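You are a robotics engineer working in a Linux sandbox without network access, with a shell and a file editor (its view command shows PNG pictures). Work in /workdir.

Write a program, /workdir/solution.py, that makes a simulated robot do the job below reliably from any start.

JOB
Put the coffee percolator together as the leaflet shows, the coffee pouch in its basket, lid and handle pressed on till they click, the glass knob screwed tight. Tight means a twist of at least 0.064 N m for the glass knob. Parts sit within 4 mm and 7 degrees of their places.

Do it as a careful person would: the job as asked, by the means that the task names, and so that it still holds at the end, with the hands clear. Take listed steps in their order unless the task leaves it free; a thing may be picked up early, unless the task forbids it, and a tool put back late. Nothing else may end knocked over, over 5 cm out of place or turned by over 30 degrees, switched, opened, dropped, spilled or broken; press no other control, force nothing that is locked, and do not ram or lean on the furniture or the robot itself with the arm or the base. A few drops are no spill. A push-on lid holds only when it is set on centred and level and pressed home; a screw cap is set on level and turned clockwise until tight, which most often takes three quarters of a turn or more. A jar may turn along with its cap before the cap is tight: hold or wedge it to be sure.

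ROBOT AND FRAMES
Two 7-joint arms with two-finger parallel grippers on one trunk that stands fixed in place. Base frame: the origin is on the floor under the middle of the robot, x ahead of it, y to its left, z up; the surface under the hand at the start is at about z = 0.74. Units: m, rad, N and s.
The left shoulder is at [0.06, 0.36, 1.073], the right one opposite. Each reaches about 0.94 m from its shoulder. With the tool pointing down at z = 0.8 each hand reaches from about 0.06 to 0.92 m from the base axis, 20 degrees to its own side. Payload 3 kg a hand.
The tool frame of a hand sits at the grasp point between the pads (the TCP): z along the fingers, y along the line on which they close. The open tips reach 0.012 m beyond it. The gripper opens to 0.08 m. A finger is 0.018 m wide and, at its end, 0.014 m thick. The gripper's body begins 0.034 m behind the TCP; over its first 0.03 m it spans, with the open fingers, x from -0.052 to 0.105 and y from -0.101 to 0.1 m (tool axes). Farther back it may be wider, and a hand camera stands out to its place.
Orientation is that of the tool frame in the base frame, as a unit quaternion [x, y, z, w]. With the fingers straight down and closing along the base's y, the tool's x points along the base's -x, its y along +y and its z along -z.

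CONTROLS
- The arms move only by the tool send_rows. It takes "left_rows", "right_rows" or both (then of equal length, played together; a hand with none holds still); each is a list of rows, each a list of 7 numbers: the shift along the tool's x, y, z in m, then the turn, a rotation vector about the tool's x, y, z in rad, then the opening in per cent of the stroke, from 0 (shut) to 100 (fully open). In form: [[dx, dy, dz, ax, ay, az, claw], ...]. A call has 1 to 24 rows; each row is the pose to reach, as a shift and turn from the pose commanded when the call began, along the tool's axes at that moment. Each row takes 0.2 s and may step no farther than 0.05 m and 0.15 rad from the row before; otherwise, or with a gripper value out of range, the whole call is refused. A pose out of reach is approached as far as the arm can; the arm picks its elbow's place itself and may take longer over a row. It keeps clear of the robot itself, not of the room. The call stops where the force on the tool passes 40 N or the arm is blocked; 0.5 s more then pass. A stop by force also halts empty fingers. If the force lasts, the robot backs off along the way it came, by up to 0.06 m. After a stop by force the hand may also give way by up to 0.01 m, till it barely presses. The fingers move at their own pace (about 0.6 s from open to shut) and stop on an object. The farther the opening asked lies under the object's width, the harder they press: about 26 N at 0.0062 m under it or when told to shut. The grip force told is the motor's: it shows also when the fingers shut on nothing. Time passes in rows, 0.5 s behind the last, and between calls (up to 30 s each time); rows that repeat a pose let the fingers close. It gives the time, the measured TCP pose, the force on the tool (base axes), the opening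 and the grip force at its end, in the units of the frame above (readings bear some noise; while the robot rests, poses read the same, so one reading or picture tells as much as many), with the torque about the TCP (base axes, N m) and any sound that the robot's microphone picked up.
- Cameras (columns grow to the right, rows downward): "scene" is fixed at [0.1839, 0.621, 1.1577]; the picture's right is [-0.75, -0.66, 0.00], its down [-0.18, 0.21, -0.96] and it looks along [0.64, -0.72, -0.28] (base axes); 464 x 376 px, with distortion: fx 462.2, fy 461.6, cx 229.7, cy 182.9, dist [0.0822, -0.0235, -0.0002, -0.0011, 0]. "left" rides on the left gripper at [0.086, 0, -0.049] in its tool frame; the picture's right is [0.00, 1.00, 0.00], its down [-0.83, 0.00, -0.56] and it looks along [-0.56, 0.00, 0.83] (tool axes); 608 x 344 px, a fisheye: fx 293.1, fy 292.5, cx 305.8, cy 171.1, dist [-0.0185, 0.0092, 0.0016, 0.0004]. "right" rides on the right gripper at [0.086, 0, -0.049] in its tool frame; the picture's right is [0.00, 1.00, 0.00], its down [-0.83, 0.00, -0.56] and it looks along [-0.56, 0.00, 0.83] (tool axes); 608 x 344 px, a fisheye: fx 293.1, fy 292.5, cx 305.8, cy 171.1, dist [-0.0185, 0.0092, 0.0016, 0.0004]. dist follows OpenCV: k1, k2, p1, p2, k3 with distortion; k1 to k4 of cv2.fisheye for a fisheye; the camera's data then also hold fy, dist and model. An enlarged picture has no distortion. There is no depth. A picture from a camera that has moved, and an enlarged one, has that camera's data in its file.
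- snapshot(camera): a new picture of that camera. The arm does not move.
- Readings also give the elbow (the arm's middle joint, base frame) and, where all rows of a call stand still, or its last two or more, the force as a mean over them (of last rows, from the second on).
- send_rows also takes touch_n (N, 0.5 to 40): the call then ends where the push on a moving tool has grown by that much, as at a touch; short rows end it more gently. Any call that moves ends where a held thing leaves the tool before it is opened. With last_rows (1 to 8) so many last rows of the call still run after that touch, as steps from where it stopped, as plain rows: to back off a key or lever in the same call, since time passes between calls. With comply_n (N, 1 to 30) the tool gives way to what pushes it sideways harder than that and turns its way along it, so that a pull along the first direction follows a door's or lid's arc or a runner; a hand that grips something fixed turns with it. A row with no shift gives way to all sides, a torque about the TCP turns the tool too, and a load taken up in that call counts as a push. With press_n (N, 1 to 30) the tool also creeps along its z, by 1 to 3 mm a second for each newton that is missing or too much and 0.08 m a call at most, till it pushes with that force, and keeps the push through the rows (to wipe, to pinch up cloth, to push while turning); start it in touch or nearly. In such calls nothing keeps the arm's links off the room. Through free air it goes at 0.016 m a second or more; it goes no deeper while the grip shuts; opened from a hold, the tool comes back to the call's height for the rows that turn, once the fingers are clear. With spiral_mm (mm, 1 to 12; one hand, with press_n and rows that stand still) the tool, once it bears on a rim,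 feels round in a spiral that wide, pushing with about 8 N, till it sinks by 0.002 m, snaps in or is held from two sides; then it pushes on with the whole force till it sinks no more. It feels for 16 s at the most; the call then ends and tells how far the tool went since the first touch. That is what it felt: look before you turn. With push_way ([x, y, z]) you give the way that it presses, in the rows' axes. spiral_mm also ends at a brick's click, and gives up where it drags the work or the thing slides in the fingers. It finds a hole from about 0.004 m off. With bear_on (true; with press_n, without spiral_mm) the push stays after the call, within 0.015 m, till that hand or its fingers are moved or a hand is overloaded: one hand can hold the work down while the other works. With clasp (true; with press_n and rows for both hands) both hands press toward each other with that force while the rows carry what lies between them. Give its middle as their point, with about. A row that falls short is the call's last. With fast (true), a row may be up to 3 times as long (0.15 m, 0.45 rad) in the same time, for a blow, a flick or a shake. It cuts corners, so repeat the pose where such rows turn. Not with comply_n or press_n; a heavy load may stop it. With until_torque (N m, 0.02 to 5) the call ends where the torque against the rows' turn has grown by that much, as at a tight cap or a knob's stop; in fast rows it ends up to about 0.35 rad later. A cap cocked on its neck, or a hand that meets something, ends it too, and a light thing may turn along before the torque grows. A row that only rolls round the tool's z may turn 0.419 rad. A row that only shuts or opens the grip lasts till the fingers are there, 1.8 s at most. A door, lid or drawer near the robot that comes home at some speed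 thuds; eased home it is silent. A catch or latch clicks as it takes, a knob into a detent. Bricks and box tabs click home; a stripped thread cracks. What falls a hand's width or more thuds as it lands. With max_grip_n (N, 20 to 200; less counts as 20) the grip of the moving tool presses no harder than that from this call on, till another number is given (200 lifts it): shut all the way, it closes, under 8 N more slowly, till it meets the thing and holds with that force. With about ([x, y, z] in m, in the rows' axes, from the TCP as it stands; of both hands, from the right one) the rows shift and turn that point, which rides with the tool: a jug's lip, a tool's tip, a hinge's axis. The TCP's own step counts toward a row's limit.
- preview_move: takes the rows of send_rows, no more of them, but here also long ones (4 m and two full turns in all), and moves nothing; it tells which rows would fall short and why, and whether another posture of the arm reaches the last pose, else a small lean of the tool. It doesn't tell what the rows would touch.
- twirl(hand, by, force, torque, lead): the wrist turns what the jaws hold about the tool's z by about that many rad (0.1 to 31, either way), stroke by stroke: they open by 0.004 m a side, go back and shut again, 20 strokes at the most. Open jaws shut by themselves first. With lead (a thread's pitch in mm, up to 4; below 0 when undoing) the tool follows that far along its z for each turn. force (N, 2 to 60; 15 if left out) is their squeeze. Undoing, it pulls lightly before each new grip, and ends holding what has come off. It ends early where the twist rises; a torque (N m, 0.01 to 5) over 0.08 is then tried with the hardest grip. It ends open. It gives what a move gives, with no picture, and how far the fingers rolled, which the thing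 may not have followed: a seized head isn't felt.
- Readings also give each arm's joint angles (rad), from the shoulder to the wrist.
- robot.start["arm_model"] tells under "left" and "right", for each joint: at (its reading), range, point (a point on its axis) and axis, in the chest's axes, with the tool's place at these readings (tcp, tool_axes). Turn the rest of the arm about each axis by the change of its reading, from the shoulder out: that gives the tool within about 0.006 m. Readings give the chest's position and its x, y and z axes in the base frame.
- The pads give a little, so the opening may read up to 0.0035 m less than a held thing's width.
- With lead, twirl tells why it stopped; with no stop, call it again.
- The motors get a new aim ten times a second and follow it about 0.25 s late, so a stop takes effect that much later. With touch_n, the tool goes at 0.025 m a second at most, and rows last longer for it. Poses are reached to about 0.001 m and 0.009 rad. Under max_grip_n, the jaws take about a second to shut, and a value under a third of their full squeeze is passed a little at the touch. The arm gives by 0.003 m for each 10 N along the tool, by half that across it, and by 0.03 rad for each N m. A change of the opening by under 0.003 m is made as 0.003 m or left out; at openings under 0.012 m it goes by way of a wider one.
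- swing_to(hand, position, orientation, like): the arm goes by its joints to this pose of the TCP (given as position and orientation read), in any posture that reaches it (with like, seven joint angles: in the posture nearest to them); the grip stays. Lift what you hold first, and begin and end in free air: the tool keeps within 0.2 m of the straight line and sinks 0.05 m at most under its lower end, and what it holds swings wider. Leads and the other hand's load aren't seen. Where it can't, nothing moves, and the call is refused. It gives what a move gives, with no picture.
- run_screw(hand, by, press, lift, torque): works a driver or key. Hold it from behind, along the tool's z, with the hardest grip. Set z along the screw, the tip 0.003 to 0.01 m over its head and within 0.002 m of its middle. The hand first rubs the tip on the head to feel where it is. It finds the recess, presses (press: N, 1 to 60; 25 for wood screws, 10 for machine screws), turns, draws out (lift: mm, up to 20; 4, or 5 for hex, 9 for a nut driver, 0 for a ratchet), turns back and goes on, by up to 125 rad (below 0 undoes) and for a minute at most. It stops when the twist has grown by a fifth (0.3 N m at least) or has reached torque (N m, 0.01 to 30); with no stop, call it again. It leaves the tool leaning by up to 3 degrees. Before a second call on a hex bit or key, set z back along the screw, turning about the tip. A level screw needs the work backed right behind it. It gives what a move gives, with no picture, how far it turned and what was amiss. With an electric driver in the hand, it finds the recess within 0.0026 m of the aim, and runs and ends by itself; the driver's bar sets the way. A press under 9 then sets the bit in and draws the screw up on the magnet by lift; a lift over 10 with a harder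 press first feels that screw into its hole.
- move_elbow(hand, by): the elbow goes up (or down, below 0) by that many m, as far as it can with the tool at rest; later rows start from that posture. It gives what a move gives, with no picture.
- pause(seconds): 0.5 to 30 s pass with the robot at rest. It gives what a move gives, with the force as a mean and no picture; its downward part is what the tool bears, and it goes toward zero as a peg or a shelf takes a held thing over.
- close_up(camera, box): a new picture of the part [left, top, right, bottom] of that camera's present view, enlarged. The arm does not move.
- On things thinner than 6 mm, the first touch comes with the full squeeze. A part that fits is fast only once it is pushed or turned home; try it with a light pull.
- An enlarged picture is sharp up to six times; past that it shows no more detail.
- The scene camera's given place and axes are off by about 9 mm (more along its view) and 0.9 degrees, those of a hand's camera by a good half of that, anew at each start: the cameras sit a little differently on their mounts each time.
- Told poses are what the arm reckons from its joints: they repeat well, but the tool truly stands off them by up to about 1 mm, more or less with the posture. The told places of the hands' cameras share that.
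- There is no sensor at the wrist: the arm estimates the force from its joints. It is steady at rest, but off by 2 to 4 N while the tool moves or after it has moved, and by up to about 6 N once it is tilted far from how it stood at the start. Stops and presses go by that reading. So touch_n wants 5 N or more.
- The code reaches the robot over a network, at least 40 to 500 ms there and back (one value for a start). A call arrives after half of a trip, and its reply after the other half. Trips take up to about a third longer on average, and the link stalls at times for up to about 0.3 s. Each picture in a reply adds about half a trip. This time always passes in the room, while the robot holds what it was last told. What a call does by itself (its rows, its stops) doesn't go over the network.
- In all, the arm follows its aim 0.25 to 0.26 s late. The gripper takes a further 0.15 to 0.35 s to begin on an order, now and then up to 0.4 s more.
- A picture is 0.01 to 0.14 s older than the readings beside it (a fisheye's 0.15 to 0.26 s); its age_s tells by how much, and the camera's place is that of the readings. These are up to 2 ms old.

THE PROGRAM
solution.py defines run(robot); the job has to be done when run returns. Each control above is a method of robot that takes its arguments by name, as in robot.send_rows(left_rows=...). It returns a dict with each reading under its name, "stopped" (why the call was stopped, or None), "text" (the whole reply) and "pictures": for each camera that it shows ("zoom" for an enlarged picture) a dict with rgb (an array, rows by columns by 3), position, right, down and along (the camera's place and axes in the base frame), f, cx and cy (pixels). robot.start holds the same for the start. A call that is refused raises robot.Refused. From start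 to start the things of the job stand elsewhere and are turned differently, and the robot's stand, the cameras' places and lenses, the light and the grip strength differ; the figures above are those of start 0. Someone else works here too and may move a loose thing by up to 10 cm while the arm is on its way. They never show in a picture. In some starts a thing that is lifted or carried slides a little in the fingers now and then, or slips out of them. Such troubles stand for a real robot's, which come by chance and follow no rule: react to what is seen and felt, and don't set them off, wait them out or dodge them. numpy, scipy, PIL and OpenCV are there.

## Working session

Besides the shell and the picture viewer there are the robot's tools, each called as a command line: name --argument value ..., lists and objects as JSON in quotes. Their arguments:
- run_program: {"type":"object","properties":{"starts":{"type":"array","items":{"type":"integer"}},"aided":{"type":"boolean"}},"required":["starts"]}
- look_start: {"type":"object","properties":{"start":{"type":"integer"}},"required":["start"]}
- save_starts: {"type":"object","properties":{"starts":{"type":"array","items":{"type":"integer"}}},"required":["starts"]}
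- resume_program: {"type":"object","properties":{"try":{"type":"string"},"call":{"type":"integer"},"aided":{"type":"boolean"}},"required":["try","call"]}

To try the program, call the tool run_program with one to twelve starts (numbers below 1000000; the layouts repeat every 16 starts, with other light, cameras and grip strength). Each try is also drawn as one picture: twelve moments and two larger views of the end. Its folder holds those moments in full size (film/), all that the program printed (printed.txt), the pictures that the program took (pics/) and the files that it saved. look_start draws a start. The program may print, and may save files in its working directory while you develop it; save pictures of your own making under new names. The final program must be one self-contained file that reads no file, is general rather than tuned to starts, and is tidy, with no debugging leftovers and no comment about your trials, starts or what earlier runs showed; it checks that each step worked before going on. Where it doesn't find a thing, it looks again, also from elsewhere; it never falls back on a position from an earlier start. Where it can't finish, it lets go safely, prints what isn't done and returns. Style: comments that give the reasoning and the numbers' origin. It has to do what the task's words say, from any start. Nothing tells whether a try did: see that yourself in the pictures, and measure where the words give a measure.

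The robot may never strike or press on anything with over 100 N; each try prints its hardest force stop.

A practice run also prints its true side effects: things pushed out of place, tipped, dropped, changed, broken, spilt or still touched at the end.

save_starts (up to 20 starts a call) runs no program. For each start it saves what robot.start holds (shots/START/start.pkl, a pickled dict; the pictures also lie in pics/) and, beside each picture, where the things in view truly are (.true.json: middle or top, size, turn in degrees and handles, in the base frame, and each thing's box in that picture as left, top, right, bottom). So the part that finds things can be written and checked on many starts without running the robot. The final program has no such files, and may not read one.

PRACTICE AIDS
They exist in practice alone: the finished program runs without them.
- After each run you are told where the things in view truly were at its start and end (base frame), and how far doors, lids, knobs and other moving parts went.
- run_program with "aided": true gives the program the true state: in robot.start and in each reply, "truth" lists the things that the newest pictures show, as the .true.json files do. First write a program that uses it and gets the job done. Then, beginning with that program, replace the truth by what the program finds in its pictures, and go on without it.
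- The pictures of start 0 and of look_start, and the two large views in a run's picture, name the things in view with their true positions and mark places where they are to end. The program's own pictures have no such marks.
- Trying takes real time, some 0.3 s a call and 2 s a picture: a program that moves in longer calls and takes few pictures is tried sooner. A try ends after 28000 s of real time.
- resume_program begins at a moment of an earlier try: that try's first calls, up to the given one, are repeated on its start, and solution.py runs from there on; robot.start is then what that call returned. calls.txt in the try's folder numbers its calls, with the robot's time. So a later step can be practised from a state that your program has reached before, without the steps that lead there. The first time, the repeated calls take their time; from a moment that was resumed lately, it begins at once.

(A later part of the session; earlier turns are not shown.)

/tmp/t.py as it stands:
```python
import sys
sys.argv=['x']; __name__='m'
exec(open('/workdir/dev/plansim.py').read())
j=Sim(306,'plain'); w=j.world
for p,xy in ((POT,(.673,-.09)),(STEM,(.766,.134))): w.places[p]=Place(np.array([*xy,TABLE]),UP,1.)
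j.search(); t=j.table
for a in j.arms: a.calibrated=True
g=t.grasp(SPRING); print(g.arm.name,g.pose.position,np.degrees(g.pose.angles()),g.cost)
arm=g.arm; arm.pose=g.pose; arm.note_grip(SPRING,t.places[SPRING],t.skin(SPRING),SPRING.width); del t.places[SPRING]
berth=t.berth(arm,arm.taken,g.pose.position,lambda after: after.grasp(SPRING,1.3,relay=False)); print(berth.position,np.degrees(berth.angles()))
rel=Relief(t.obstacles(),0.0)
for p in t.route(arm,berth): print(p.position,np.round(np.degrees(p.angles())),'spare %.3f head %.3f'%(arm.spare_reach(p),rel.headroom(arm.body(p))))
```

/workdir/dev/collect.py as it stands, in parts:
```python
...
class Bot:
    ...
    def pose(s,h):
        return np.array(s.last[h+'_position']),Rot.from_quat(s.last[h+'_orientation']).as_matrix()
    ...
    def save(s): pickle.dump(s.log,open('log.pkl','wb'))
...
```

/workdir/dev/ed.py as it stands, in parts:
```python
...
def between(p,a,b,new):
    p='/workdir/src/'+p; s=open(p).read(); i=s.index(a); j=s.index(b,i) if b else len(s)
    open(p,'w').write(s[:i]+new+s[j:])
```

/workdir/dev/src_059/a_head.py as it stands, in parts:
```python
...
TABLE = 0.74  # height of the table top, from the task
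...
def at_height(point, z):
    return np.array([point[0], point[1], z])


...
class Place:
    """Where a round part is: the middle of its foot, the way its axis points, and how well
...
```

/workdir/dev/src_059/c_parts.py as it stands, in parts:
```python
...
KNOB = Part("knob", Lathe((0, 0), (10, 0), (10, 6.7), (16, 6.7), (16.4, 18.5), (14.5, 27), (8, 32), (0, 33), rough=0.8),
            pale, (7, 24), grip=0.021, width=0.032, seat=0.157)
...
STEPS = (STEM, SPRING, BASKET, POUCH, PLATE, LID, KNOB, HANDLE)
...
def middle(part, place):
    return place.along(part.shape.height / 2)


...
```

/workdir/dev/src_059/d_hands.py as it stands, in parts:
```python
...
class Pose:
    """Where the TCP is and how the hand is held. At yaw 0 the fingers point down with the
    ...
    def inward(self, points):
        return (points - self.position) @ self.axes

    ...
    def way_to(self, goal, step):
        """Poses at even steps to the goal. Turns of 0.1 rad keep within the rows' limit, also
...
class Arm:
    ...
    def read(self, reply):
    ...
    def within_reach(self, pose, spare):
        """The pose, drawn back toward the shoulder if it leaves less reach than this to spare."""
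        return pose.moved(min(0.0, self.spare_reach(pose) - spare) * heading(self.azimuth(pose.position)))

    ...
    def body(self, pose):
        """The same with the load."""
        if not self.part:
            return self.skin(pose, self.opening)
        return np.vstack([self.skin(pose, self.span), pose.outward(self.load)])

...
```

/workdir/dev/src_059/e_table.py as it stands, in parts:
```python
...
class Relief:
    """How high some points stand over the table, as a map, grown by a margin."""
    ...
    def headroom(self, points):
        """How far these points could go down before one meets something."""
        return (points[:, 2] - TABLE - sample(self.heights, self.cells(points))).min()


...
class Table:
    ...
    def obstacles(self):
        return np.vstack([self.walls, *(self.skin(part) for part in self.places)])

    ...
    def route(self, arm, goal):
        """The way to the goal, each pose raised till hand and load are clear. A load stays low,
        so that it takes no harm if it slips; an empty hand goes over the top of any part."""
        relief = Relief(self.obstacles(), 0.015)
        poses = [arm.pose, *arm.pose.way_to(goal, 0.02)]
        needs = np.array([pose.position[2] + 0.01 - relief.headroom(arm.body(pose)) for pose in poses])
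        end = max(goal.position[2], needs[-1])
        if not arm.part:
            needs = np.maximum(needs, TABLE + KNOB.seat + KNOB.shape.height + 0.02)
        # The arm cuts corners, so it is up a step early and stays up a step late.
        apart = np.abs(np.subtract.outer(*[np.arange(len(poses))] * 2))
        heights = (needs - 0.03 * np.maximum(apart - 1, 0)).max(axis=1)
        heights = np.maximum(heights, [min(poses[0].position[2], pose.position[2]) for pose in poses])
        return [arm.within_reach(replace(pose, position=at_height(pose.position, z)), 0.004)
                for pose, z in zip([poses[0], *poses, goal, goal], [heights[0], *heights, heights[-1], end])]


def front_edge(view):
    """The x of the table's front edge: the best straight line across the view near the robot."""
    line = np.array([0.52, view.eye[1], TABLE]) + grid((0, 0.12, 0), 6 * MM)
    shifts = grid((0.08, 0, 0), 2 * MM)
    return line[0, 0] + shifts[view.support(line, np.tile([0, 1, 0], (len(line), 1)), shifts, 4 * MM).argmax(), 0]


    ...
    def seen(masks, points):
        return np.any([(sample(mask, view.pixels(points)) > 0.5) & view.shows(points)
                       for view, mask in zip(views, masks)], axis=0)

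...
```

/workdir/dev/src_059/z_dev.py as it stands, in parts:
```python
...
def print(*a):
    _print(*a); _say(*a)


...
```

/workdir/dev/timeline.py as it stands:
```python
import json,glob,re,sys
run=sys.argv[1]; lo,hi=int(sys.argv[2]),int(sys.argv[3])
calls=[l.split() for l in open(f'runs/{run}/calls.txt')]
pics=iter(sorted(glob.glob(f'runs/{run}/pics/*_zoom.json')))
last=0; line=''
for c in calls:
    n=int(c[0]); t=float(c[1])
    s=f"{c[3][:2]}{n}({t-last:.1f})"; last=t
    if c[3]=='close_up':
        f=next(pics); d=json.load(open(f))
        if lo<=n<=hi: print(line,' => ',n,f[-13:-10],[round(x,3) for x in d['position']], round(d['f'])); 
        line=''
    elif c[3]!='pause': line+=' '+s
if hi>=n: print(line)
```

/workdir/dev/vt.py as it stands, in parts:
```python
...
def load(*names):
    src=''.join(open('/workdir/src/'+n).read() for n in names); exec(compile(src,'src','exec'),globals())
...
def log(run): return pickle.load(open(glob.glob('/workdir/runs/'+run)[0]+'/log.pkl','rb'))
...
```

```bash
cd /workdir && cat dev/ed.py; python3 - <<'E'
exec(open('dev/ed.py').read())
s=open('src/e_table.py').read()
a=s.index("        relief = Relief(self.obstacles(), 0.015)\n        poses = [arm.pose, *arm.pose.way_to(goal, 0.02)]")
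b=s.index("def front_edge")
s=s[:a]+'''        def placed(pose, z):
            return arm.within_reach(replace(pose, position=at_height(pose.position, z)), 0.004)

        relief = Relief(self.obstacles(), 0.015)
        poses = [arm.pose, *arm.pose.way_to(goal, 0.02)]
        floor = TABLE if arm.part else TABLE + KNOB.seat + KNOB.shape.height + 0.02
        heights = [max(floor, min(poses[0].position[2], pose.position[2])) for pose in poses]
        apart = np.abs(np.subtract.outer(*[np.arange(len(poses))] * 2))
        # A pose that is out of reach is drawn in, the more so the lower it is. That brings it over
        # other things, so it is checked again once it has been raised.
        for _ in range(2):
            needs = np.array([z + 0.01 - relief.headroom(arm.body(placed(pose, z))) for pose, z in zip(poses, heights)])
            # The arm cuts corners, so it is up a step early and stays up a step late.
            heights = np.maximum(heights, (needs - 0.03 * np.maximum(apart - 1, 0)).max(axis=1))
        end = goal.position[2] + max(0.0, 0.01 - relief.headroom(arm.body(placed(goal, goal.position[2]))))
        return [placed(pose, z) for pose, z in zip([poses[0], *poses, goal], [heights[0], *heights, end])]


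'''+s[b:]
open('src/e_table.py','w').write(s)
E
diff <(sed -n '/def route/,/^def front_edge/p' dev/src_059/e_table.py) <(sed -n '/def route/,/^def front_edge/p' src/e_table.py); python3 /tmp/t.py | awk 'NR<3 || NR%2==0'
```

```text
def sub(p,*pairs):
    p='/workdir/src/'+p; s=open(p).read()
    for a,b in zip(pairs[::2],pairs[1::2]):
        assert s.count(a)==1,(a,s.count(a)); s=s.replace(a,b)
    open(p,'w').write(s)
def between(p,a,b,new):
    p='/workdir/src/'+p; s=open(p).read(); i=s.index(a); j=s.index(b,i) if b else len(s)
    open(p,'w').write(s[:i]+new+s[j:])
3a4,6
>         def placed(pose, z):
>             return arm.within_reach(replace(pose, position=at_height(pose.position, z)), 0.004)
> 
6,10c9,10
<         needs = np.array([pose.position[2] + 0.01 - relief.headroom(arm.body(pose)) for pose in poses])
<         end = max(goal.position[2], needs[-1])
<         if not arm.part:
<             needs = np.maximum(needs, TABLE + KNOB.seat + KNOB.shape.height + 0.02)
<         # The arm cuts corners, so it is up a step early and stays up a step late.
---
>         floor = TABLE if arm.part else TABLE + KNOB.seat + KNOB.shape.height + 0.02
>         heights = [max(floor, min(poses[0].position[2], pose.position[2])) for pose in poses]
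12,15c12,19
<         heights = (needs - 0.03 * np.maximum(apart - 1, 0)).max(axis=1)
<         heights = np.maximum(heights, [min(poses[0].position[2], pose.position[2]) for pose in poses])
<         return [arm.within_reach(replace(pose, position=at_height(pose.position, z)), 0.004)
<                 for pose, z in zip([poses[0], *poses, goal, goal], [heights[0], *heights, heights[-1], end])]
---
>         # A pose that is out of reach is drawn in, the more so the lower it is. That brings it over
>         # other things, so it is checked again once it has been raised.
>         for _ in range(2):
>             needs = np.array([z + 0.01 - relief.headroom(arm.body(placed(pose, z))) for pose, z in zip(poses, heights)])
>             # The arm cuts corners, so it is up a step early and stays up a step late.
>             heights = np.maximum(heights, (needs - 0.03 * np.maximum(apart - 1, 0)).max(axis=1))
>         end = goal.position[2] + max(0.0, 0.01 - relief.headroom(arm.body(placed(goal, goal.position[2]))))
>         return [placed(pose, z) for pose, z in zip([poses[0], *poses, goal], [heights[0], *heights, end])]
left [ 0.845 -0.007  0.757] [-220.0568  -34.        0.    ] 23.890408405189966
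[0.795 0.255 0.757] [ 66.8699 -34.       0.    ]
[ 0.845 -0.007  0.821] [-220.  -34.    0.] spare 0.026 head 0.065
[0.843  0.0033 0.8426] [-209.  -34.    0.] spare 0.038 head 0.065
[0.8411 0.0135 0.8426] [-198.  -34.    0.] spare 0.044 head 0.033
[0.8391 0.0238 0.8659] [-186.  -34.    0.] spare 0.050 head 0.083
[0.8372 0.0341 0.8892] [-175.  -34.    0.] spare 0.052 head 0.056
[0.8352 0.0444 0.8892] [-164.  -34.    0.] spare 0.048 head 0.025
[0.8332 0.0546 0.8892] [-153.  -34.    0.] spare 0.041 head 0.034
[0.8313 0.0649 0.8847] [-141.  -34.    0.] spare 0.030 head 0.038
[0.8293 0.0752 0.8757] [-130.  -34.    0.] spare 0.017 head 0.096
[0.8256 0.0861 0.893 ] [-119.  -34.    0.] spare 0.004 head 0.137
[0.8076 0.1019 0.922 ] [-108.  -34.    0.] spare 0.004 head 0.166
[0.7892 0.1174 0.9233] [-96. -34.   0.] spare 0.004 head 0.034
[0.7712 0.1324 0.9233] [-85. -34.   0.] spare 0.003 head 0.025
[0.7544 0.1466 0.9233] [-74. -34.   0.] spare 0.003 head 0.043
[0.7402 0.1596 0.9104] [-63. -34.   0.] spare 0.003 head 0.046
[0.7284 0.1717 0.9015] [-51. -34.   0.] spare 0.003 head 0.034
[0.7192 0.1828 0.9015] [-40. -34.   0.] spare 0.004 head 0.025
[0.7137 0.1927 0.9015] [-29. -34.   0.] spare 0.004 head 0.092
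[0.7128 0.2015 0.8866] [-18. -34.   0.] spare 0.004 head 0.077
[0.7152 0.2095 0.8892] [ -6. -34.   0.] spare 0.004 head 0.061
[0.7217 0.2167 0.8892] [  5. -34.   0.] spare 0.004 head 0.025
[0.7321 0.2234 0.8892] [ 16. -34.   0.] spare 0.004 head 0.043
[0.7464 0.2296 0.8757] [ 27. -34.   0.] spare 0.004 head 0.086
[0.7619 0.236  0.8213] [ 39. -34.   0.] spare 0.004 head 0.042
[0.7808 0.2424 0.82  ] [ 50. -34.   0.] spare 0.004 head 0.064
[0.796  0.2499 0.7849] [ 61. -34.   0.] spare 0.006 head 0.029
[0.795  0.255  0.7663] [ 67. -34.   0.] spare 0.015 head 0.010
```

```bash
cd /workdir && python3 - <<'E'
exec(open('dev/ed.py').read())
between('e_table.py',"        def placed(pose, z):","def front_edge",'''        def placed(pose, z):
            return arm.within_reach(replace(pose, position=at_height(pose.position, z)), 0.004)

        def need(pose, z):
            return z + 0.01 - relief.headroom(arm.body(placed(pose, z)))

        relief = Relief(self.obstacles(), 0.015)
        poses = [arm.pose, *arm.pose.way_to(goal, 0.02)]
        floor = TABLE if arm.part else TABLE + KNOB.seat + KNOB.shape.height + 0.02
        heights = [max(floor, min(poses[0].position[2], pose.position[2])) for pose in poses]
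        # The arm cuts corners, so it is up a step early and stays up a step late.
        sinks = 0.03 * np.maximum(np.abs(np.subtract.outer(*[np.arange(len(poses))] * 2)) - 1, 0)
        # A pose that is out of reach is drawn in, the more so the lower it is. That may bring it
        # over other things, so it is checked again once it has been raised.
        for _ in range(2):
            heights = np.maximum(heights, (list(map(need, poses, heights)) - sinks).max(axis=1))
        end = max(goal.position[2], need(goal, goal.position[2]))
        return list(map(placed, [poses[0], *poses, goal, goal], [heights[0], *heights, heights[-1], end]))


''')
E
python3 /tmp/t.py | awk 'NR<3 || NR%6==0'; python3 dev/timeline.py 059_start311 380 700 | cut -c1-420
```

```text
left [ 0.845 -0.007  0.757] [-220.0568  -34.        0.    ] 23.890408405189966
[0.795 0.255 0.757] [ 66.8699 -34.       0.    ]
[0.843  0.0033 0.8426] [-209.  -34.    0.] spare 0.038 head 0.065
[0.8372 0.0341 0.8892] [-175.  -34.    0.] spare 0.052 head 0.056
[0.8313 0.0649 0.8847] [-141.  -34.    0.] spare 0.030 head 0.038
[0.8076 0.1019 0.922 ] [-108.  -34.    0.] spare 0.004 head 0.166
[0.7544 0.1466 0.9233] [-74. -34.   0.] spare 0.003 head 0.043
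[0.7192 0.1828 0.9015] [-40. -34.   0.] spare 0.004 head 0.025
[0.7152 0.2095 0.8892] [ -6. -34.   0.] spare 0.004 head 0.061
[0.7464 0.2296 0.8757] [ 27. -34.   0.] spare 0.004 head 0.086
[0.796  0.2499 0.7849] [ 61. -34.   0.] spare 0.006 head 0.029
 se376(1.6) se377(3.2) se378(2.0) se379(5.4)  =>  381 428 [0.697, 0.02, 0.993] 422
  =>  382 429 [0.697, 0.02, 0.993] 458
 se383(1.9) se384(1.1) se385(1.0) se386(0.9) se387(3.2) se388(4.4) se389(1.3) se390(3.5)  =>  392 439 [0.691, 0.054, 1.038] 722
  =>  393 440 [0.691, 0.054, 1.038] 790
 se394(1.5) se395(0.9) se396(6.3) se397(2.0) sw398(1.5) se399(5.2) se400(0.9)  =>  402 450 [0.543, -0.33, 0.879] 1330
 se403(1.5) se404(3.1) se405(1.8) se406(5.6) se407(4.7)  =>  409 457 [0.748, 0.004, 0.998] 833
  =>  410 458 [0.748, 0.004, 0.998] 478
 se411(1.9) se412(0.9) se413(3.1) se414(4.9) se415(1.8) se416(1.3) se417(1.0) se418(2.1)  =>  420 469 [0.775, -0.086, 1.037] 547
  =>  421 470 [0.775, -0.086, 1.037] 1592
 se422(2.3) se423(0.9) se424(0.9) se425(2.8) se426(1.8) se427(5.0) se428(1.7) se429(1.4) se430(0.9) se431(5.6) se432(1.9)  =>  434 483 [0.775, -0.086, 1.036] 547
  =>  435 484 [0.775, -0.086, 1.036] 1577
 se436(2.3) se437(0.9) se438(1.0) se439(0.9) se440(2.9) se441(1.9) se442(4.9) se443(1.8) se444(1.3) se445(1.0) se446(5.5) se447(2.0)  =>  449 499 [0.775, -0.085, 1.037] 549
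  =>  450 500 [0.775, -0.085, 1.037] 1575
 se451(2.3) se452(0.9) se453(1.0) se454(2.9) se455(1.8) se456(5.0) se457(1.6) se458(1.3) se459(1.0) se460(5.5) se461(2.0)  =>  463 513 [0.776, -0.084, 1.038] 549
  =>  464 514 [0.776, -0.084, 1.038] 1603
 se465(2.2) se466(1.0) se467(0.9) se468(2.9) se469(1.9) se470(5.0) se471(1.8) se472(1.4) se473(0.9) se474(5.6) se475(1.7)  =>  477 528 [0.778, -0.082, 1.038] 552
  =>  478 529 [0.778, -0.082, 1.038] 1588
 se479(2.3) se480(0.9) se481(0.9) se482(3.0) se483(1.8) se484(5.0) se485(1.5) se486(1.4) se487(0.9) se488(5.6) se489(1.9)  =>  491 542 [0.781, -0.082, 1.038] 549
  =>  492 543 [0.781, -0.082, 1.038] 1575
 se493(2.2) se494(0.9) se495(1.0) se496(0.9) se497(2.8) se498(1.8) se499(5.0) se500(2.1) se501(1.5) se502(0.9) se503(5.7) se504(1.9)  =>  506 558 [0.783, -0.08, 1.037] 549
  =>  507 559 [0.783, -0.08, 1.037] 1561
 se508(2.2) se509(1.0) se510(0.9) se511(2.8) se512(1.5) se513(5.0) se514(1.7) se515(1.4) se516(0.9) se517(5.1)  =>  519 571 [0.788, -0.08, 1.038] 552
  =>  520 572 [0.788, -0.08, 1.038] 1595
 se521(2.3)  =>  523 575 [0.796, -0.071, 1.037] 716
  =>  524 576 [0.796, -0.071, 1.037] 1478
 se525(1.3) se526(1.0) se527(5.5) se528(2.4) sw529(1.2) se530(5.6) se531(1.8) se532(0.9)  =>  534 587 [0.647, -0.063, 1.035] 708
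 se535(1.5) se536(3.1) se537(1.4) se538(2.6) se539(0.9) se540(1.0) se541(0.9) se542(0.9) se543(1.0) se544(0.9) se545(1.4) se546(1.2) se547(1.4) se548(5.6) se549(2.5) sw550(1.0) se551(4.3)  =>  553 606 [0.599, 0.271, 1.157] 386
 se554(4.1)  =>  556 609 [0.599, 0.041, 1.157] 386
 se557(5.8) se558(1.3) sw559(1.1) se560(4.9)  =>  562 616 [0.6, -0.19, 1.158] 386
 se563(4.1)  =>  565 619 [0.599, -0.42, 1.157] 386
 se566(8.6) se567(1.5) se568(1.4)  =>  570 624 [0.564, -0.058, 0.871] 776
 se571(1.9) se572(3.1) se573(1.4) se574(5.6) se575(1.9) se576(5.5) se577(1.0) se578(3.1)  =>  579 633 [0.66, 0.17, 1.016] 754
 se580(1.7) se581(3.3) se582(2.3) se583(1.2)  =>  585 640 [0.651, -0.224, 0.967] 2268
 se586(1.9)  =>  588 643 [0.575, -0.202, 0.966] 2268
  =>  589 644 [0.575, -0.202, 0.966] 667
 se590(2.1) se591(5.6) se592(1.7) sw593(1.0) se594(5.6) se595(3.5) se596(1.0) se597(1.3) se598(1.6) se599(1.3) se600(0.9) se601(5.6) se602(1.9) sw603(1.4) se604(4.4)  =>  606 661 [0.599, 0.271, 1.158] 386
 se607(4.1)  =>  609 664 [0.598, 0.041, 1.156] 386
 se610(5.7) se611(1.4) sw612(1.0) se613(5.0)  =>  615 671 [0.599, -0.19, 1.157] 386
 se616(4.1)  =>  618 674 [0.601, -0.421, 1.158] 386
 se619(8.6) se620(1.6) se621(0.9)  =>  623 679 [0.509, -0.112, 0.871] 774
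 se624(2.0) se625(3.1) se626(1.9) se627(5.5) se628(3.6) se629(5.5) se630(1.0) se631(1.7)  =>  632 688 [0.661, 0.17, 1.017] 758
 se633(1.7) se634(3.7) se635(2.3) se636(1.2)  =>  638 694 [0.651, -0.223, 0.967] 2268
 se639(1.7)  =>  641 697 [0.575, -0.201, 0.967] 2268
  =>  642 698 [0.575, -0.201, 0.967] 670
 se643(4.3) se644(1.1) se645(4.1) se646(1.4) se647(1.3) se648(1.9) se649(5.3) se650(1.8) se651(5.7) se652(1.7) sw653(1.0) se654(5.7) se655(5.5) se656(2.6)  =>  658 715 [0.666, -0.127, 1.037] 931
  =>  659 716 [0.666, -0.127, 1.037] 1736
 se660(1.9) se661(1.3) se662(5.7) se663(1.5) sw664(1.9)
```

```bash
cd /workdir && cat > solution.py <<'E'
def run(robot):
    print('\n'.join(l for l in robot.start['text'].split('\n') if not any(k in l for k in ('chest','elbow','joint'))))
E
(python3 dev/plansim.py 0 32 random > /tmp/p0.txt 2>&1 &) 
```

```text
(no output)
```

resume_program --try "059_start311" --call 388

```text
start 311: the program ran to its end; ended at 820 s after 0 calls; force stops 0; side effects: perc lid is still touched; picture: runs/064_start311/film.png
truly, at the start (base frame, m): percolator pot middle [0.782, -0.105, 0.809], turned -79.0 degrees; pump stem middle [0.856, 0.126, 0.811], turned -125.0 degrees; basket spring middle [0.722, 0.105, 0.749], turned 158.0 degrees; coffee basket middle [0.704, 0.195, 0.76], turned -118.0 degrees; coffee pouch middle [0.602, 0.075, 0.753], turned 88.0 degrees; spreader plate middle [0.781, -0.289, 0.748], turned -136.0 degrees; percolator lid middle [0.735, -0.471, 0.756], turned -158.0 degrees; glass knob middle [0.627, -0.324, 0.756], turned 131.0 degrees; wooden handle middle [0.624, -0.14, 0.753], turned -53.0 degrees
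truly, at the end (base frame, m): percolator pot middle [0.707, -0.028, 0.809], turned -88.0 degrees; pump stem middle [0.708, -0.029, 0.815], turned -50.0 degrees; basket spring middle [0.708, -0.029, 0.815], turned 71.0 degrees; coffee basket middle [0.709, -0.029, 0.844], turned -37.0 degrees; coffee pouch middle [0.708, -0.03, 0.84], turned -110.0 degrees; spreader plate middle [0.708, -0.03, 0.872], turned 140.0 degrees; percolator lid middle [0.707, -0.03, 0.887], turned 120.0 degrees; glass knob middle [0.627, -0.324, 0.756], turned 131.0 degrees; wooden handle middle [0.624, -0.14, 0.753], turned -53.0 degrees; leaflet middle [0.979, -0.176, 0.873], turned -89.0 degrees; burner grate middle [0.735, 0.728, 0.965], turned 0.0 degrees; burner cap middle [0.734, 0.728, 0.954], turned 0.0 degrees
truly, parts that move: red gift box left inner wall turns from 90 (shut) to 0 (open) degrees: -0 at the start, -0 to -0 on the way, -0 at the end; red gift box left wall top turns from 90 (shut) to 0 (open) degrees: -0 at the start, -0 to -0 on the way, -0 at the end; red gift box left outer wall turns from 90 (shut) to 0 (open) degrees: -0 at the start, -0 to -0 on the way, -0 at the end; red gift box left back ear turns from 90 (shut) to 0 (open) degrees: 0 at the start, 0 to 0 on the way, 0 at the end; red gift box left lid wing turns from 90 (shut) to 0 (open) degrees: 0 at the start, 0 to 0 on the way, 0 at the end; red gift box left front ear turns from 90 (shut) to 0 (open) degrees: -0 at the start, -0 to -0 on the way, -0 at the end
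clock: 820.1
left_position: [0.4504, 0.4305, 1.0594]
left_orientation: [-0.002, 1.0, 0.0, 0.0]
left_force: [0.2, -0.4, -0.2]
left_torque: [-0.04, -0.04, -0.04]
left_width: 0.0751
left_finger_force: 0.0
right_position: [0.7072, -0.031, 0.9041]
right_orientation: [0.629, 0.778, 0.005, -0.002]
right_force: [0.2, -1.1, 2.3]
right_torque: [0.14, -0.02, -0.02]
right_width: 0.0314
right_finger_force: 26.9
heard: snap
stopped in row 18 (right hand): the force on the tool changed by as much as was asked; the commanded pose now lies on the row's line, as far along as the tool got
```

resume_program --try "059_start311" --call 645

```text
start 311: the program ran to its end; ended at 1335 s after 0 calls; force stops 2, the hardest at 40 N; side effects: perc pot is still touched; perc knob is still touched; perc lid is still touched; picture: runs/065_start311/film.png
truly, at the start (base frame, m): percolator pot middle [0.782, -0.105, 0.809], turned -79.0 degrees; pump stem middle [0.856, 0.126, 0.811], turned -125.0 degrees; basket spring middle [0.722, 0.105, 0.749], turned 158.0 degrees; coffee basket middle [0.704, 0.195, 0.76], turned -118.0 degrees; coffee pouch middle [0.602, 0.075, 0.753], turned 88.0 degrees; spreader plate middle [0.781, -0.289, 0.748], turned -136.0 degrees; percolator lid middle [0.735, -0.471, 0.756], turned -158.0 degrees; glass knob middle [0.627, -0.324, 0.756], turned 131.0 degrees; wooden handle middle [0.624, -0.14, 0.753], turned -53.0 degrees
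truly, at the end (base frame, m): percolator pot middle [0.648, 0.144, 0.809], turned -83.0 degrees; percolator lid middle [0.648, 0.142, 0.887], turned 124.0 degrees; glass knob middle [0.648, 0.142, 0.916], turned 87.0 degrees; wooden handle middle [0.631, -0.128, 0.753], turned -161.0 degrees; leaflet middle [0.979, -0.176, 0.873], turned -89.0 degrees
truly, parts that move: red gift box left inner wall turns from 90 (shut) to 0 (open) degrees: -0 at the start, -0 to -0 on the way, -0 at the end
clock: 1334.8
left_position: [0.6647, 0.0838, 0.8526]
left_orientation: [0.69, 0.723, 0.003, -0.002]
left_force: [-1.5, -1.2, 11.6]
left_still pressing with: 12
left_torque: [0.35, 0.03, -0.09]
left_width: 0.0
left_finger_force: 15.8
right_position: [0.66, -0.0427, 0.8355]
right_orientation: [0.57, 0.438, 0.551, -0.424]
right_force: [1.0, -1.1, 1.4]
right_torque: [-0.48, -0.07, 0.1]
right_width: 0.0
right_finger_force: 15.0
stops so far: 2, the hardest at 40 N
```

resume_program --try "059_start311" --call 516

```text
start 311: the program ran to its end; ended at 1071 s after 0 calls; force stops 0; side effects: none; picture: runs/066_start311/film.png
truly, at the start (base frame, m): percolator pot middle [0.782, -0.105, 0.809], turned -79.0 degrees; pump stem middle [0.856, 0.126, 0.811], turned -125.0 degrees; basket spring middle [0.722, 0.105, 0.749], turned 158.0 degrees; coffee basket middle [0.704, 0.195, 0.76], turned -118.0 degrees; coffee pouch middle [0.602, 0.075, 0.753], turned 88.0 degrees; spreader plate middle [0.781, -0.289, 0.748], turned -136.0 degrees; percolator lid middle [0.735, -0.471, 0.756], turned -158.0 degrees; glass knob middle [0.627, -0.324, 0.756], turned 131.0 degrees; wooden handle middle [0.624, -0.14, 0.753], turned -53.0 degrees
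truly, at the end (base frame, m): percolator pot middle [0.722, -0.02, 0.809], turned -78.0 degrees; spreader plate middle [0.723, -0.021, 0.872], turned 151.0 degrees; percolator lid middle [0.722, -0.022, 0.887], turned 130.0 degrees; glass knob middle [0.722, -0.022, 0.916], turned 97.0 degrees; wooden handle middle [0.624, -0.14, 0.753], turned -53.0 degrees; leaflet middle [0.979, -0.176, 0.873], turned -89.0 degrees; burner grate middle [0.735, 0.728, 0.965], turned 0.0 degrees; burner cap middle [0.734, 0.728, 0.954], turned 0.0 degrees
truly, parts that move: red gift box left inner wall turns from 90 (shut) to 0 (open) degrees: -0 at the start, -0 to -0 on the way, -0 at the end
clock: 1071.1
left_position: [0.4505, 0.4305, 1.0593]
left_orientation: [-0.002, 1.0, 0.0, 0.0]
left_force: [1.0, 0.0, -0.3]
left_torque: [-0.18, 0.18, -0.13]
left_width: 0.0751
left_finger_force: 0.0
right_position: [0.7216, -0.0238, 0.9452]
right_orientation: [-0.394, 0.919, -0.004, 0.004]
right_force: [-0.4, -1.4, 0.0]
right_torque: [-0.11, -0.05, -0.18]
right_width: 0.0485
right_finger_force: 0.0
```

```bash
cd /workdir && ls runs/066_start311/pics | head; python3 - <<'E'
from PIL import Image, ImageDraw
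ns=(469,483,499,513,528,542,558,571)
im=Image.new('RGB',(1280,1280))
for k,n in enumerate(ns):
    for j,m in enumerate((n,n+1)):
        i=Image.open(f'/workdir/runs/059_start311/pics/{m}_zoom.png').resize((320,320)); ImageDraw.Draw(i).text((4,4),str(m),fill='yellow')
        im.paste(i,(320*(k%4),320*(2*(k//4)+j)))
im.save('/tmp/a.png')
E
```

```text
ls: cannot access 'runs/066_start311/pics': No such file or directory
```

View /tmp/a.png

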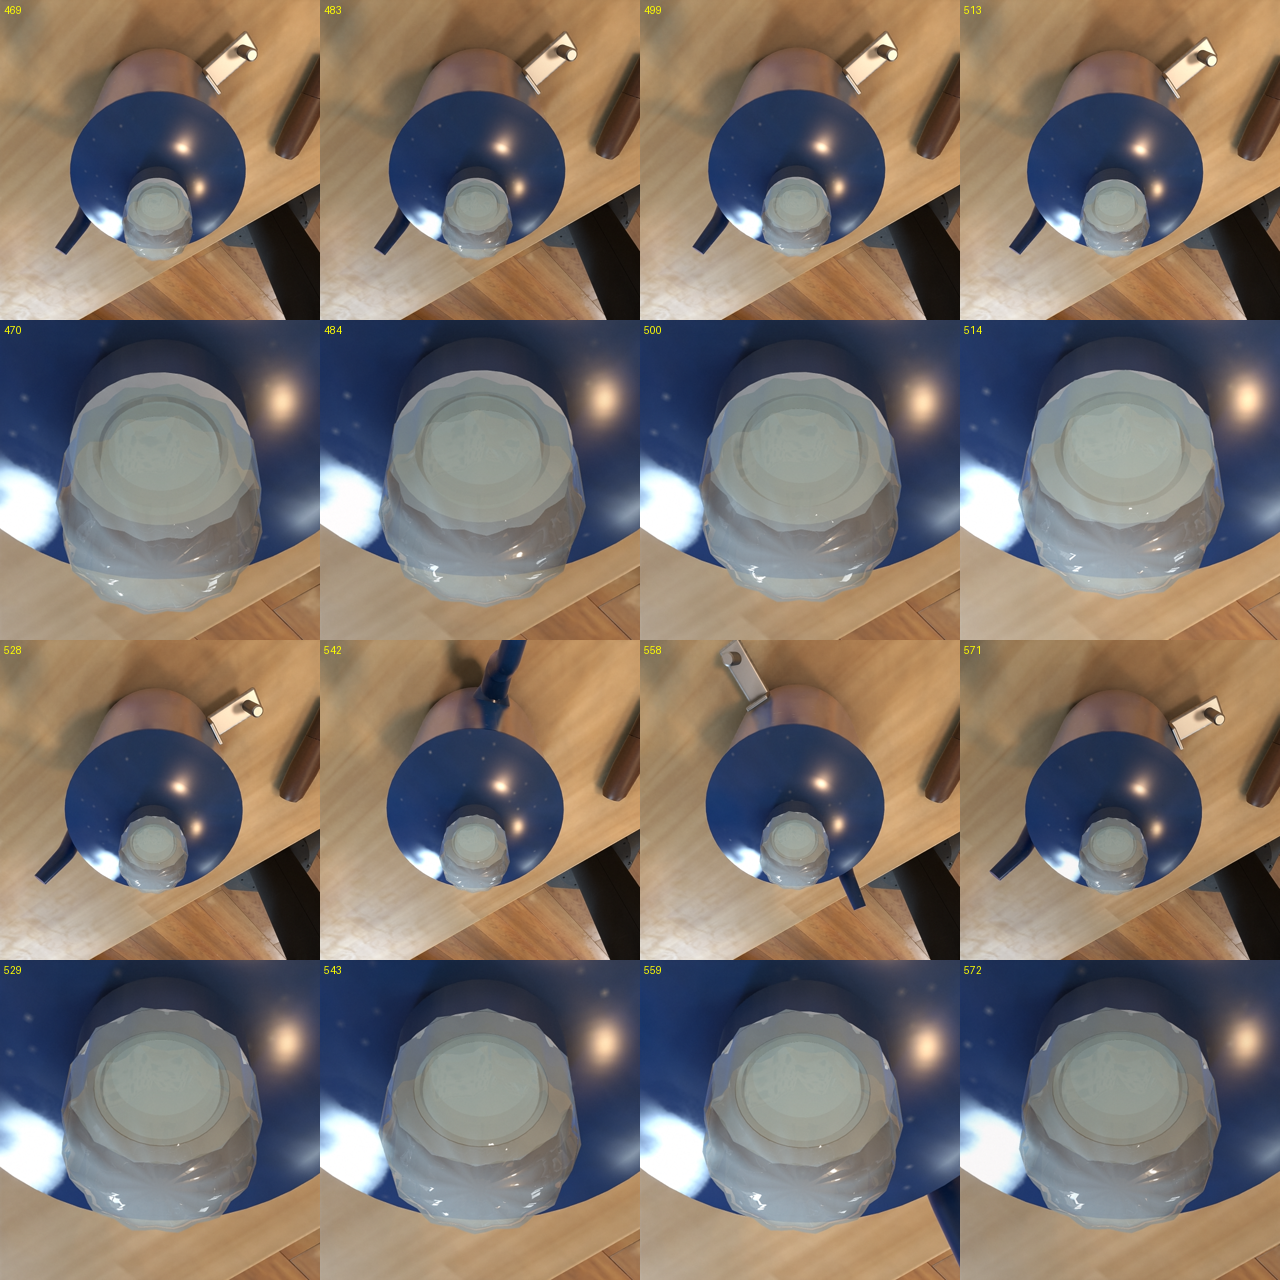

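```bash
cd /workdir && cat > solution.py <<'E'
from PIL import Image
def run(robot):
    print('\n'.join(l for l in robot.start['text'].split('\n') if not any(k in l for k in ('chest','elbow','joint','left'))))
    r=robot.close_up(camera='right',box=[200,60,410,270])
    Image.fromarray(r['pictures']['zoom']['rgb']).save('my.png')
    for t in r.get('truth',[]):
        if any(k in t['name'] for k in ('knob','lid','pot')): print(t['name'],t['centre'],t['yaw'],t['tilt'])
E
```

```text
(no output)
```

resume_program --try "059_start311" --call 419 --aided true

```text
start 311: the program ran to its end; ended at 884 s after 1 calls; force stops 0; side effects: none; picture: runs/067_start311/film.png
truly, at the start (base frame, m): percolator pot middle [0.782, -0.105, 0.809], turned -79.0 degrees; pump stem middle [0.856, 0.126, 0.811], turned -125.0 degrees; basket spring middle [0.722, 0.105, 0.749], turned 158.0 degrees; coffee basket middle [0.704, 0.195, 0.76], turned -118.0 degrees; coffee pouch middle [0.602, 0.075, 0.753], turned 88.0 degrees; spreader plate middle [0.781, -0.289, 0.748], turned -136.0 degrees; percolator lid middle [0.735, -0.471, 0.756], turned -158.0 degrees; glass knob middle [0.627, -0.324, 0.756], turned 131.0 degrees; wooden handle middle [0.624, -0.14, 0.753], turned -53.0 degrees
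truly, at the end (base frame, m): percolator pot middle [0.707, -0.028, 0.809], turned -88.0 degrees; pump stem middle [0.708, -0.03, 0.815], turned -50.0 degrees; spreader plate middle [0.708, -0.03, 0.872], turned 140.0 degrees; percolator lid middle [0.707, -0.03, 0.887], turned 120.0 degrees; glass knob middle [0.707, -0.03, 0.918], turned -75.0 degrees; wooden handle middle [0.624, -0.14, 0.753], turned -53.0 degrees; leaflet middle [0.979, -0.176, 0.873], turned -89.0 degrees; burner grate middle [0.735, 0.728, 0.965], turned 0.0 degrees; burner cap middle [0.734, 0.728, 0.954], turned 0.0 degrees
truly, parts that move: red gift box left inner wall turns from 90 (shut) to 0 (open) degrees: -0 at the start, -0 to -0 on the way, -0 at the end
clock: 883.7
right_position: [0.7081, -0.0308, 0.9801]
right_orientation: [0.942, -0.336, -0.002, -0.002]
right_force: [-0.3, -0.1, 1.9]
right_mean force: [-0.23, -0.06, 1.92]
right_torque: [-0.06, -0.01, -0.11]
right_width: 0.0481
right_finger_force: 0.1
percolator pot [0.707, -0.028, 0.809] -88.0 0
percolator lid [0.707, -0.03, 0.887] 120.0 0
glass knob [0.707, -0.03, 0.918] -75.0 0
```

resume_program --try "059_start311" --call 448 --aided true

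```text
start 311: the program ran to its end; ended at 940 s after 1 calls; force stops 0; side effects: none; picture: runs/068_start311/film.png
truly, at the start (base frame, m): percolator pot middle [0.782, -0.105, 0.809], turned -79.0 degrees; pump stem middle [0.856, 0.126, 0.811], turned -125.0 degrees; basket spring middle [0.722, 0.105, 0.749], turned 158.0 degrees; coffee basket middle [0.704, 0.195, 0.76], turned -118.0 degrees; coffee pouch middle [0.602, 0.075, 0.753], turned 88.0 degrees; spreader plate middle [0.781, -0.289, 0.748], turned -136.0 degrees; percolator lid middle [0.735, -0.471, 0.756], turned -158.0 degrees; glass knob middle [0.627, -0.324, 0.756], turned 131.0 degrees; wooden handle middle [0.624, -0.14, 0.753], turned -53.0 degrees
truly, at the end (base frame, m): percolator pot middle [0.708, -0.032, 0.809], turned 98.0 degrees; pump stem middle [0.707, -0.031, 0.815], turned 136.0 degrees; spreader plate middle [0.707, -0.031, 0.872], turned -34.0 degrees; percolator lid middle [0.707, -0.03, 0.887], turned -54.0 degrees; glass knob middle [0.707, -0.03, 0.917], turned 12.0 degrees; wooden handle middle [0.624, -0.14, 0.753], turned -53.0 degrees; leaflet middle [0.979, -0.176, 0.873], turned -89.0 degrees; burner grate middle [0.735, 0.728, 0.965], turned 0.0 degrees; burner cap middle [0.734, 0.728, 0.954], turned 0.0 degrees
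clock: 939.8
right_position: [0.7083, -0.03, 0.9793]
right_orientation: [0.941, -0.338, -0.001, -0.001]
right_force: [0.3, 2.0, -0.3]
right_mean force: [0.25, 1.96, -0.29]
right_torque: [-0.35, 0.07, -0.19]
right_width: 0.0485
right_finger_force: 0.1
percolator pot [0.708, -0.032, 0.809] 98.0 0
percolator lid [0.707, -0.03, 0.887] -54.0 0
glass knob [0.707, -0.03, 0.917] 12.0 0
```

```bash
cd /workdir && cat > solution.py <<'E'
from PIL import Image
def run(robot):
    print('\n'.join(l for l in robot.start['text'].split('\n') if not any(k in l for k in ('chest','elbow','joint','left'))))
    r=robot.close_up(camera='right',box=[225,170,385,330])
    Image.fromarray(r['pictures']['zoom']['rgb']).save('my.png')
    for t in r.get('truth',[]):
        if any(k in t['name'] for k in ('knob','lid')): print(t)
E
```

```text
(no output)
```

resume_program --try "059_start311" --call 413 --aided true

```text
start 311: the program ran to its end; ended at 872 s after 1 calls; force stops 0; side effects: perc knob is still touched; picture: runs/069_start311/film.png
truly, at the start (base frame, m): percolator pot middle [0.782, -0.105, 0.809], turned -79.0 degrees; pump stem middle [0.856, 0.126, 0.811], turned -125.0 degrees; basket spring middle [0.722, 0.105, 0.749], turned 158.0 degrees; coffee basket middle [0.704, 0.195, 0.76], turned -118.0 degrees; coffee pouch middle [0.602, 0.075, 0.753], turned 88.0 degrees; spreader plate middle [0.781, -0.289, 0.748], turned -136.0 degrees; percolator lid middle [0.735, -0.471, 0.756], turned -158.0 degrees; glass knob middle [0.627, -0.324, 0.756], turned 131.0 degrees; wooden handle middle [0.624, -0.14, 0.753], turned -53.0 degrees
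truly, at the end (base frame, m): percolator pot middle [0.707, -0.028, 0.809], turned -88.0 degrees; spreader plate middle [0.708, -0.03, 0.872], turned 140.0 degrees; percolator lid middle [0.707, -0.03, 0.887], turned 120.0 degrees; glass knob middle [0.711, -0.034, 0.923], turned -4.0 degrees; wooden handle middle [0.624, -0.14, 0.753], turned -53.0 degrees; leaflet middle [0.979, -0.176, 0.873], turned -89.0 degrees; burner grate middle [0.735, 0.728, 0.965], turned 0.0 degrees; burner cap middle [0.734, 0.728, 0.954], turned 0.0 degrees
truly, parts that move: red gift box left inner wall turns from 90 (shut) to 0 (open) degrees: -0 at the start, -0 to -0 on the way, -0 at the end
clock: 871.1
right_position: [0.7101, -0.0341, 0.9298]
right_orientation: [0.933, 0.361, 0.003, -0.001]
right_force: [-0.2, -0.4, 2.1]
right_torque: [0.0, 0.01, -0.04]
right_width: 0.0307
right_finger_force: 26.9
{'name': 'percolator lid', 'centre': [0.707, -0.03, 0.887], 'size': [0.1, 0.1, 0.032], 'yaw': 120.0, 'tilt': 0, 'foot_top_z': [0.871, 0.903]}
{'name': 'glass knob', 'centre': [0.711, -0.034, 0.922], 'size': [0.032, 0.032, 0.033], 'yaw': -4.0, 'tilt': 0, 'foot_top_z': [0.906, 0.939]}
```

```bash
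cd /workdir && cat > solution.py <<'E'
from PIL import Image
def run(robot):
    print('\n'.join(l for l in robot.start['text'].split('\n') if not any(k in l for k in ('chest','elbow','joint','left'))))
    p=robot.start['pictures']['zoom']; print(p['position'])
    Image.fromarray(p['rgb']).save('my.png')
    for t in robot.start.get('truth',[]):
        if any(k in t['name'] for k in ('knob','lid')): print(t)
E
cat runs/059_start311/pics/457_zoom.json
```

```text
{"position": [0.7478, 0.0037, 0.9984], "right": [0.6724, -0.7402, -0.0047], "down": [-0.6103, -0.558, 0.5622], "along": [-0.4188, -0.3752, -0.8269], "f": 833.3, "cx": 312.4, "cy": 20.7, "age_s": 0.217}
```

resume_program --try "059_start311" --call 409 --aided true

```text
start 311: the program ran to its end; ended at 865 s after 0 calls; force stops 0; side effects: perc knob is still touched; picture: runs/070_start311/film.png
truly, at the start (base frame, m): percolator pot middle [0.782, -0.105, 0.809], turned -79.0 degrees; pump stem middle [0.856, 0.126, 0.811], turned -125.0 degrees; basket spring middle [0.722, 0.105, 0.749], turned 158.0 degrees; coffee basket middle [0.704, 0.195, 0.76], turned -118.0 degrees; coffee pouch middle [0.602, 0.075, 0.753], turned 88.0 degrees; spreader plate middle [0.781, -0.289, 0.748], turned -136.0 degrees; percolator lid middle [0.735, -0.471, 0.756], turned -158.0 degrees; glass knob middle [0.627, -0.324, 0.756], turned 131.0 degrees; wooden handle middle [0.624, -0.14, 0.753], turned -53.0 degrees
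truly, at the end (base frame, m): percolator pot middle [0.707, -0.028, 0.809], turned -88.0 degrees; pump stem middle [0.708, -0.029, 0.815], turned -50.0 degrees; spreader plate middle [0.708, -0.03, 0.872], turned 140.0 degrees; percolator lid middle [0.707, -0.03, 0.887], turned 120.0 degrees; glass knob middle [0.683, -0.053, 0.946], turned -11.0 degrees; wooden handle middle [0.624, -0.14, 0.753], turned -53.0 degrees; leaflet middle [0.979, -0.176, 0.873], turned -89.0 degrees; burner grate middle [0.735, 0.728, 0.965], turned 0.0 degrees; burner cap middle [0.734, 0.728, 0.954], turned 0.0 degrees
truly, parts that move: red gift box left inner wall turns from 90 (shut) to 0 (open) degrees: -0 at the start, -0 to -0 on the way, -0 at the end
2.84 times; it has an f, cx and cy of its own
[0.7478 0.0035 0.9981]
{'name': 'percolator lid', 'centre': [0.707, -0.03, 0.887], 'size': [0.1, 0.1, 0.032], 'yaw': 120.0, 'tilt': 0, 'foot_top_z': [0.871, 0.903]}
{'name': 'glass knob', 'centre': [0.683, -0.053, 0.946], 'size': [0.032, 0.032, 0.033], 'yaw': -11.0, 'tilt': 1, 'foot_top_z': [0.93, 0.963]}
```

```bash
cd /workdir && python3 - <<'E'
from PIL import Image
ims=[Image.open(f).resize((600,600)) for f in ('runs/059_start311/pics/457_zoom.png','runs/070_start311/my.png','runs/059_start311/pics/458_zoom.png','runs/059_start311/pics/450_zoom.png')]
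im=Image.new('RGB',(1200,1200))
for k,i in enumerate(ims): im.paste(i,(600*(k%2),600*(k//2)))
im.save('/tmp/a.png')
E
```

```text
(no output)
```

View /tmp/a.png

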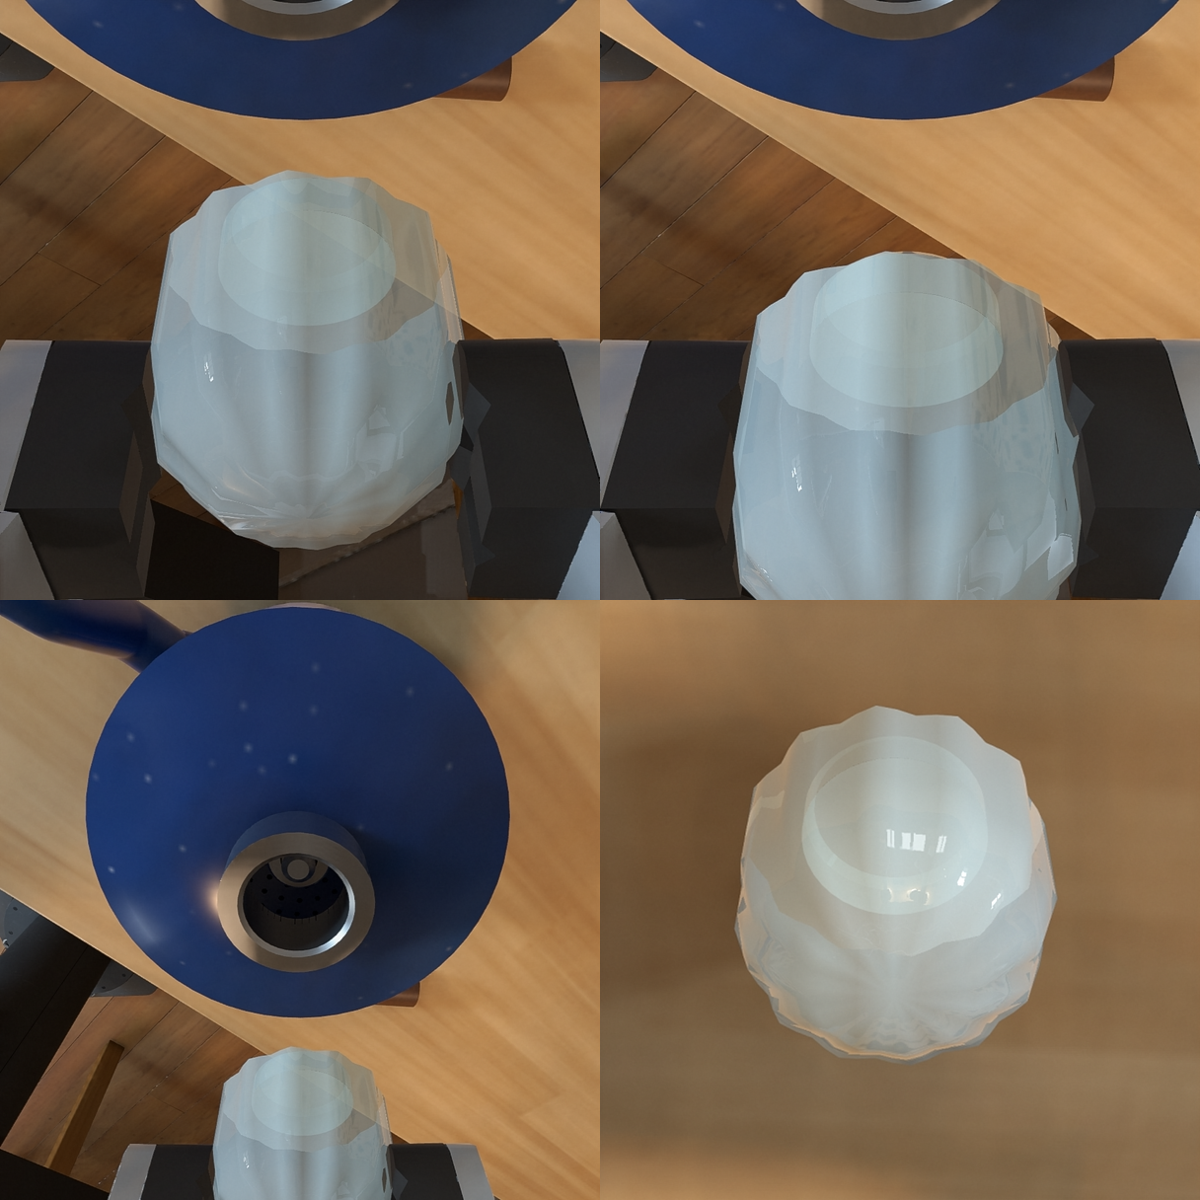

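```bash
cd /workdir && cat /tmp/p0.txt | wc -l; grep -h -E "HIT|FAIL" /tmp/p0.txt | cut -c1-100; cat > dev/loads.py <<'E'
"""collect measure_load cases of rough parts from dev runs"""
exec(open('/workdir/dev/vt.py').read())
import json
from PIL import Image
def picture(f):
    d=json.load(open(f)); d={k:np.array(v) if isinstance(v,list) else v for k,v in d.items()}
    d['rgb']=np.array(Image.open(f[:-5]+'.png').convert('RGB')); return d
def cases(names):
    for d in sorted(glob.glob('/workdir/runs/*/log.pkl')):
        run=os.path.dirname(d)
        try: L=pickle.load(open(d,'rb'))
        except Exception: continue
        calls=[l.split() for l in open(run+'/calls.txt')]
        ups=[int(c[0]) for c in calls if c[3]=='close_up']; pics=sorted(glob.glob(run+'/pics/*_zoom.json'))
        if len(ups)!=len(pics) or int(calls[0][0])!=1: continue
        m=dict(zip(ups,pics)); seen=set()
        for e in L:
            if isinstance(e,dict) and e.get('who')=='measure_load' and e['name'] in names and e['truth'] and e['call'] in m and e['call'] not in seen and 'arm' in e:
                seen.add(e['call']); yield run,m[e['call']],e
if __name__=='__main__':
    out=[]
    for run,f,e in cases(('knob','spring','pouch')):
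        pos,ang,w,mount,part,hold=e['arms'][e['arm']]
        if part!=e['name']: continue
        pose=Pose(pos,*ang); P={p.name:p for p in STEPS}[part]
        true=pose.inward(np.array(e['truth']['centre'])); d=(true-middle(P,Place(*hold)))*1e3
        out.append(dict(run=run,pic=f,pos=pos,ang=ang,w=w,mount=mount,part=part,hold=hold,truth=e['truth'],d=d))
    pickle.dump(out,open('/workdir/dev/loads.pkl','wb'))
    for n in ('knob','spring','pouch'):
        D=np.array([o['d'] for o in out if o['part']==n]); print(n,len(D),'median',np.median(D,0))
        for o in out:
            if o['part']==n and (np.abs(o['d']).max()>2.6 or o['truth']['tilt']>2): print('  ',o['run'][14:],np.round(o['d'],1),o['truth']['tilt'])
E
python3 dev/loads.py
```

```text
32
knob 71 median [-0.1899  0.0008  0.097 ]
   030_start34 [-0.6 -0.1  8.8] 0
   030_start37 [ 0.  -1.8  3.5] 0
   030_start41 [ 0.3 -0.7  2.9] 1
   040_start42 [1.1 1.  3.8] 0
   051_start67 [-1.1  1.   2.8] 0
   057_start73 [0.4 0.5 3.7] 0
spring 73 median [ 0.0632  0.108  -0.6928]
   040_start16 [ 2.7  0.5 -0.5] 0
pouch 71 median [ 0.1291 -0.1169  0.0041]
   030_start36 [-0.  -0.1  4.1] 1
   040_start44 [-0.6 -0.9  3.6] 0
```

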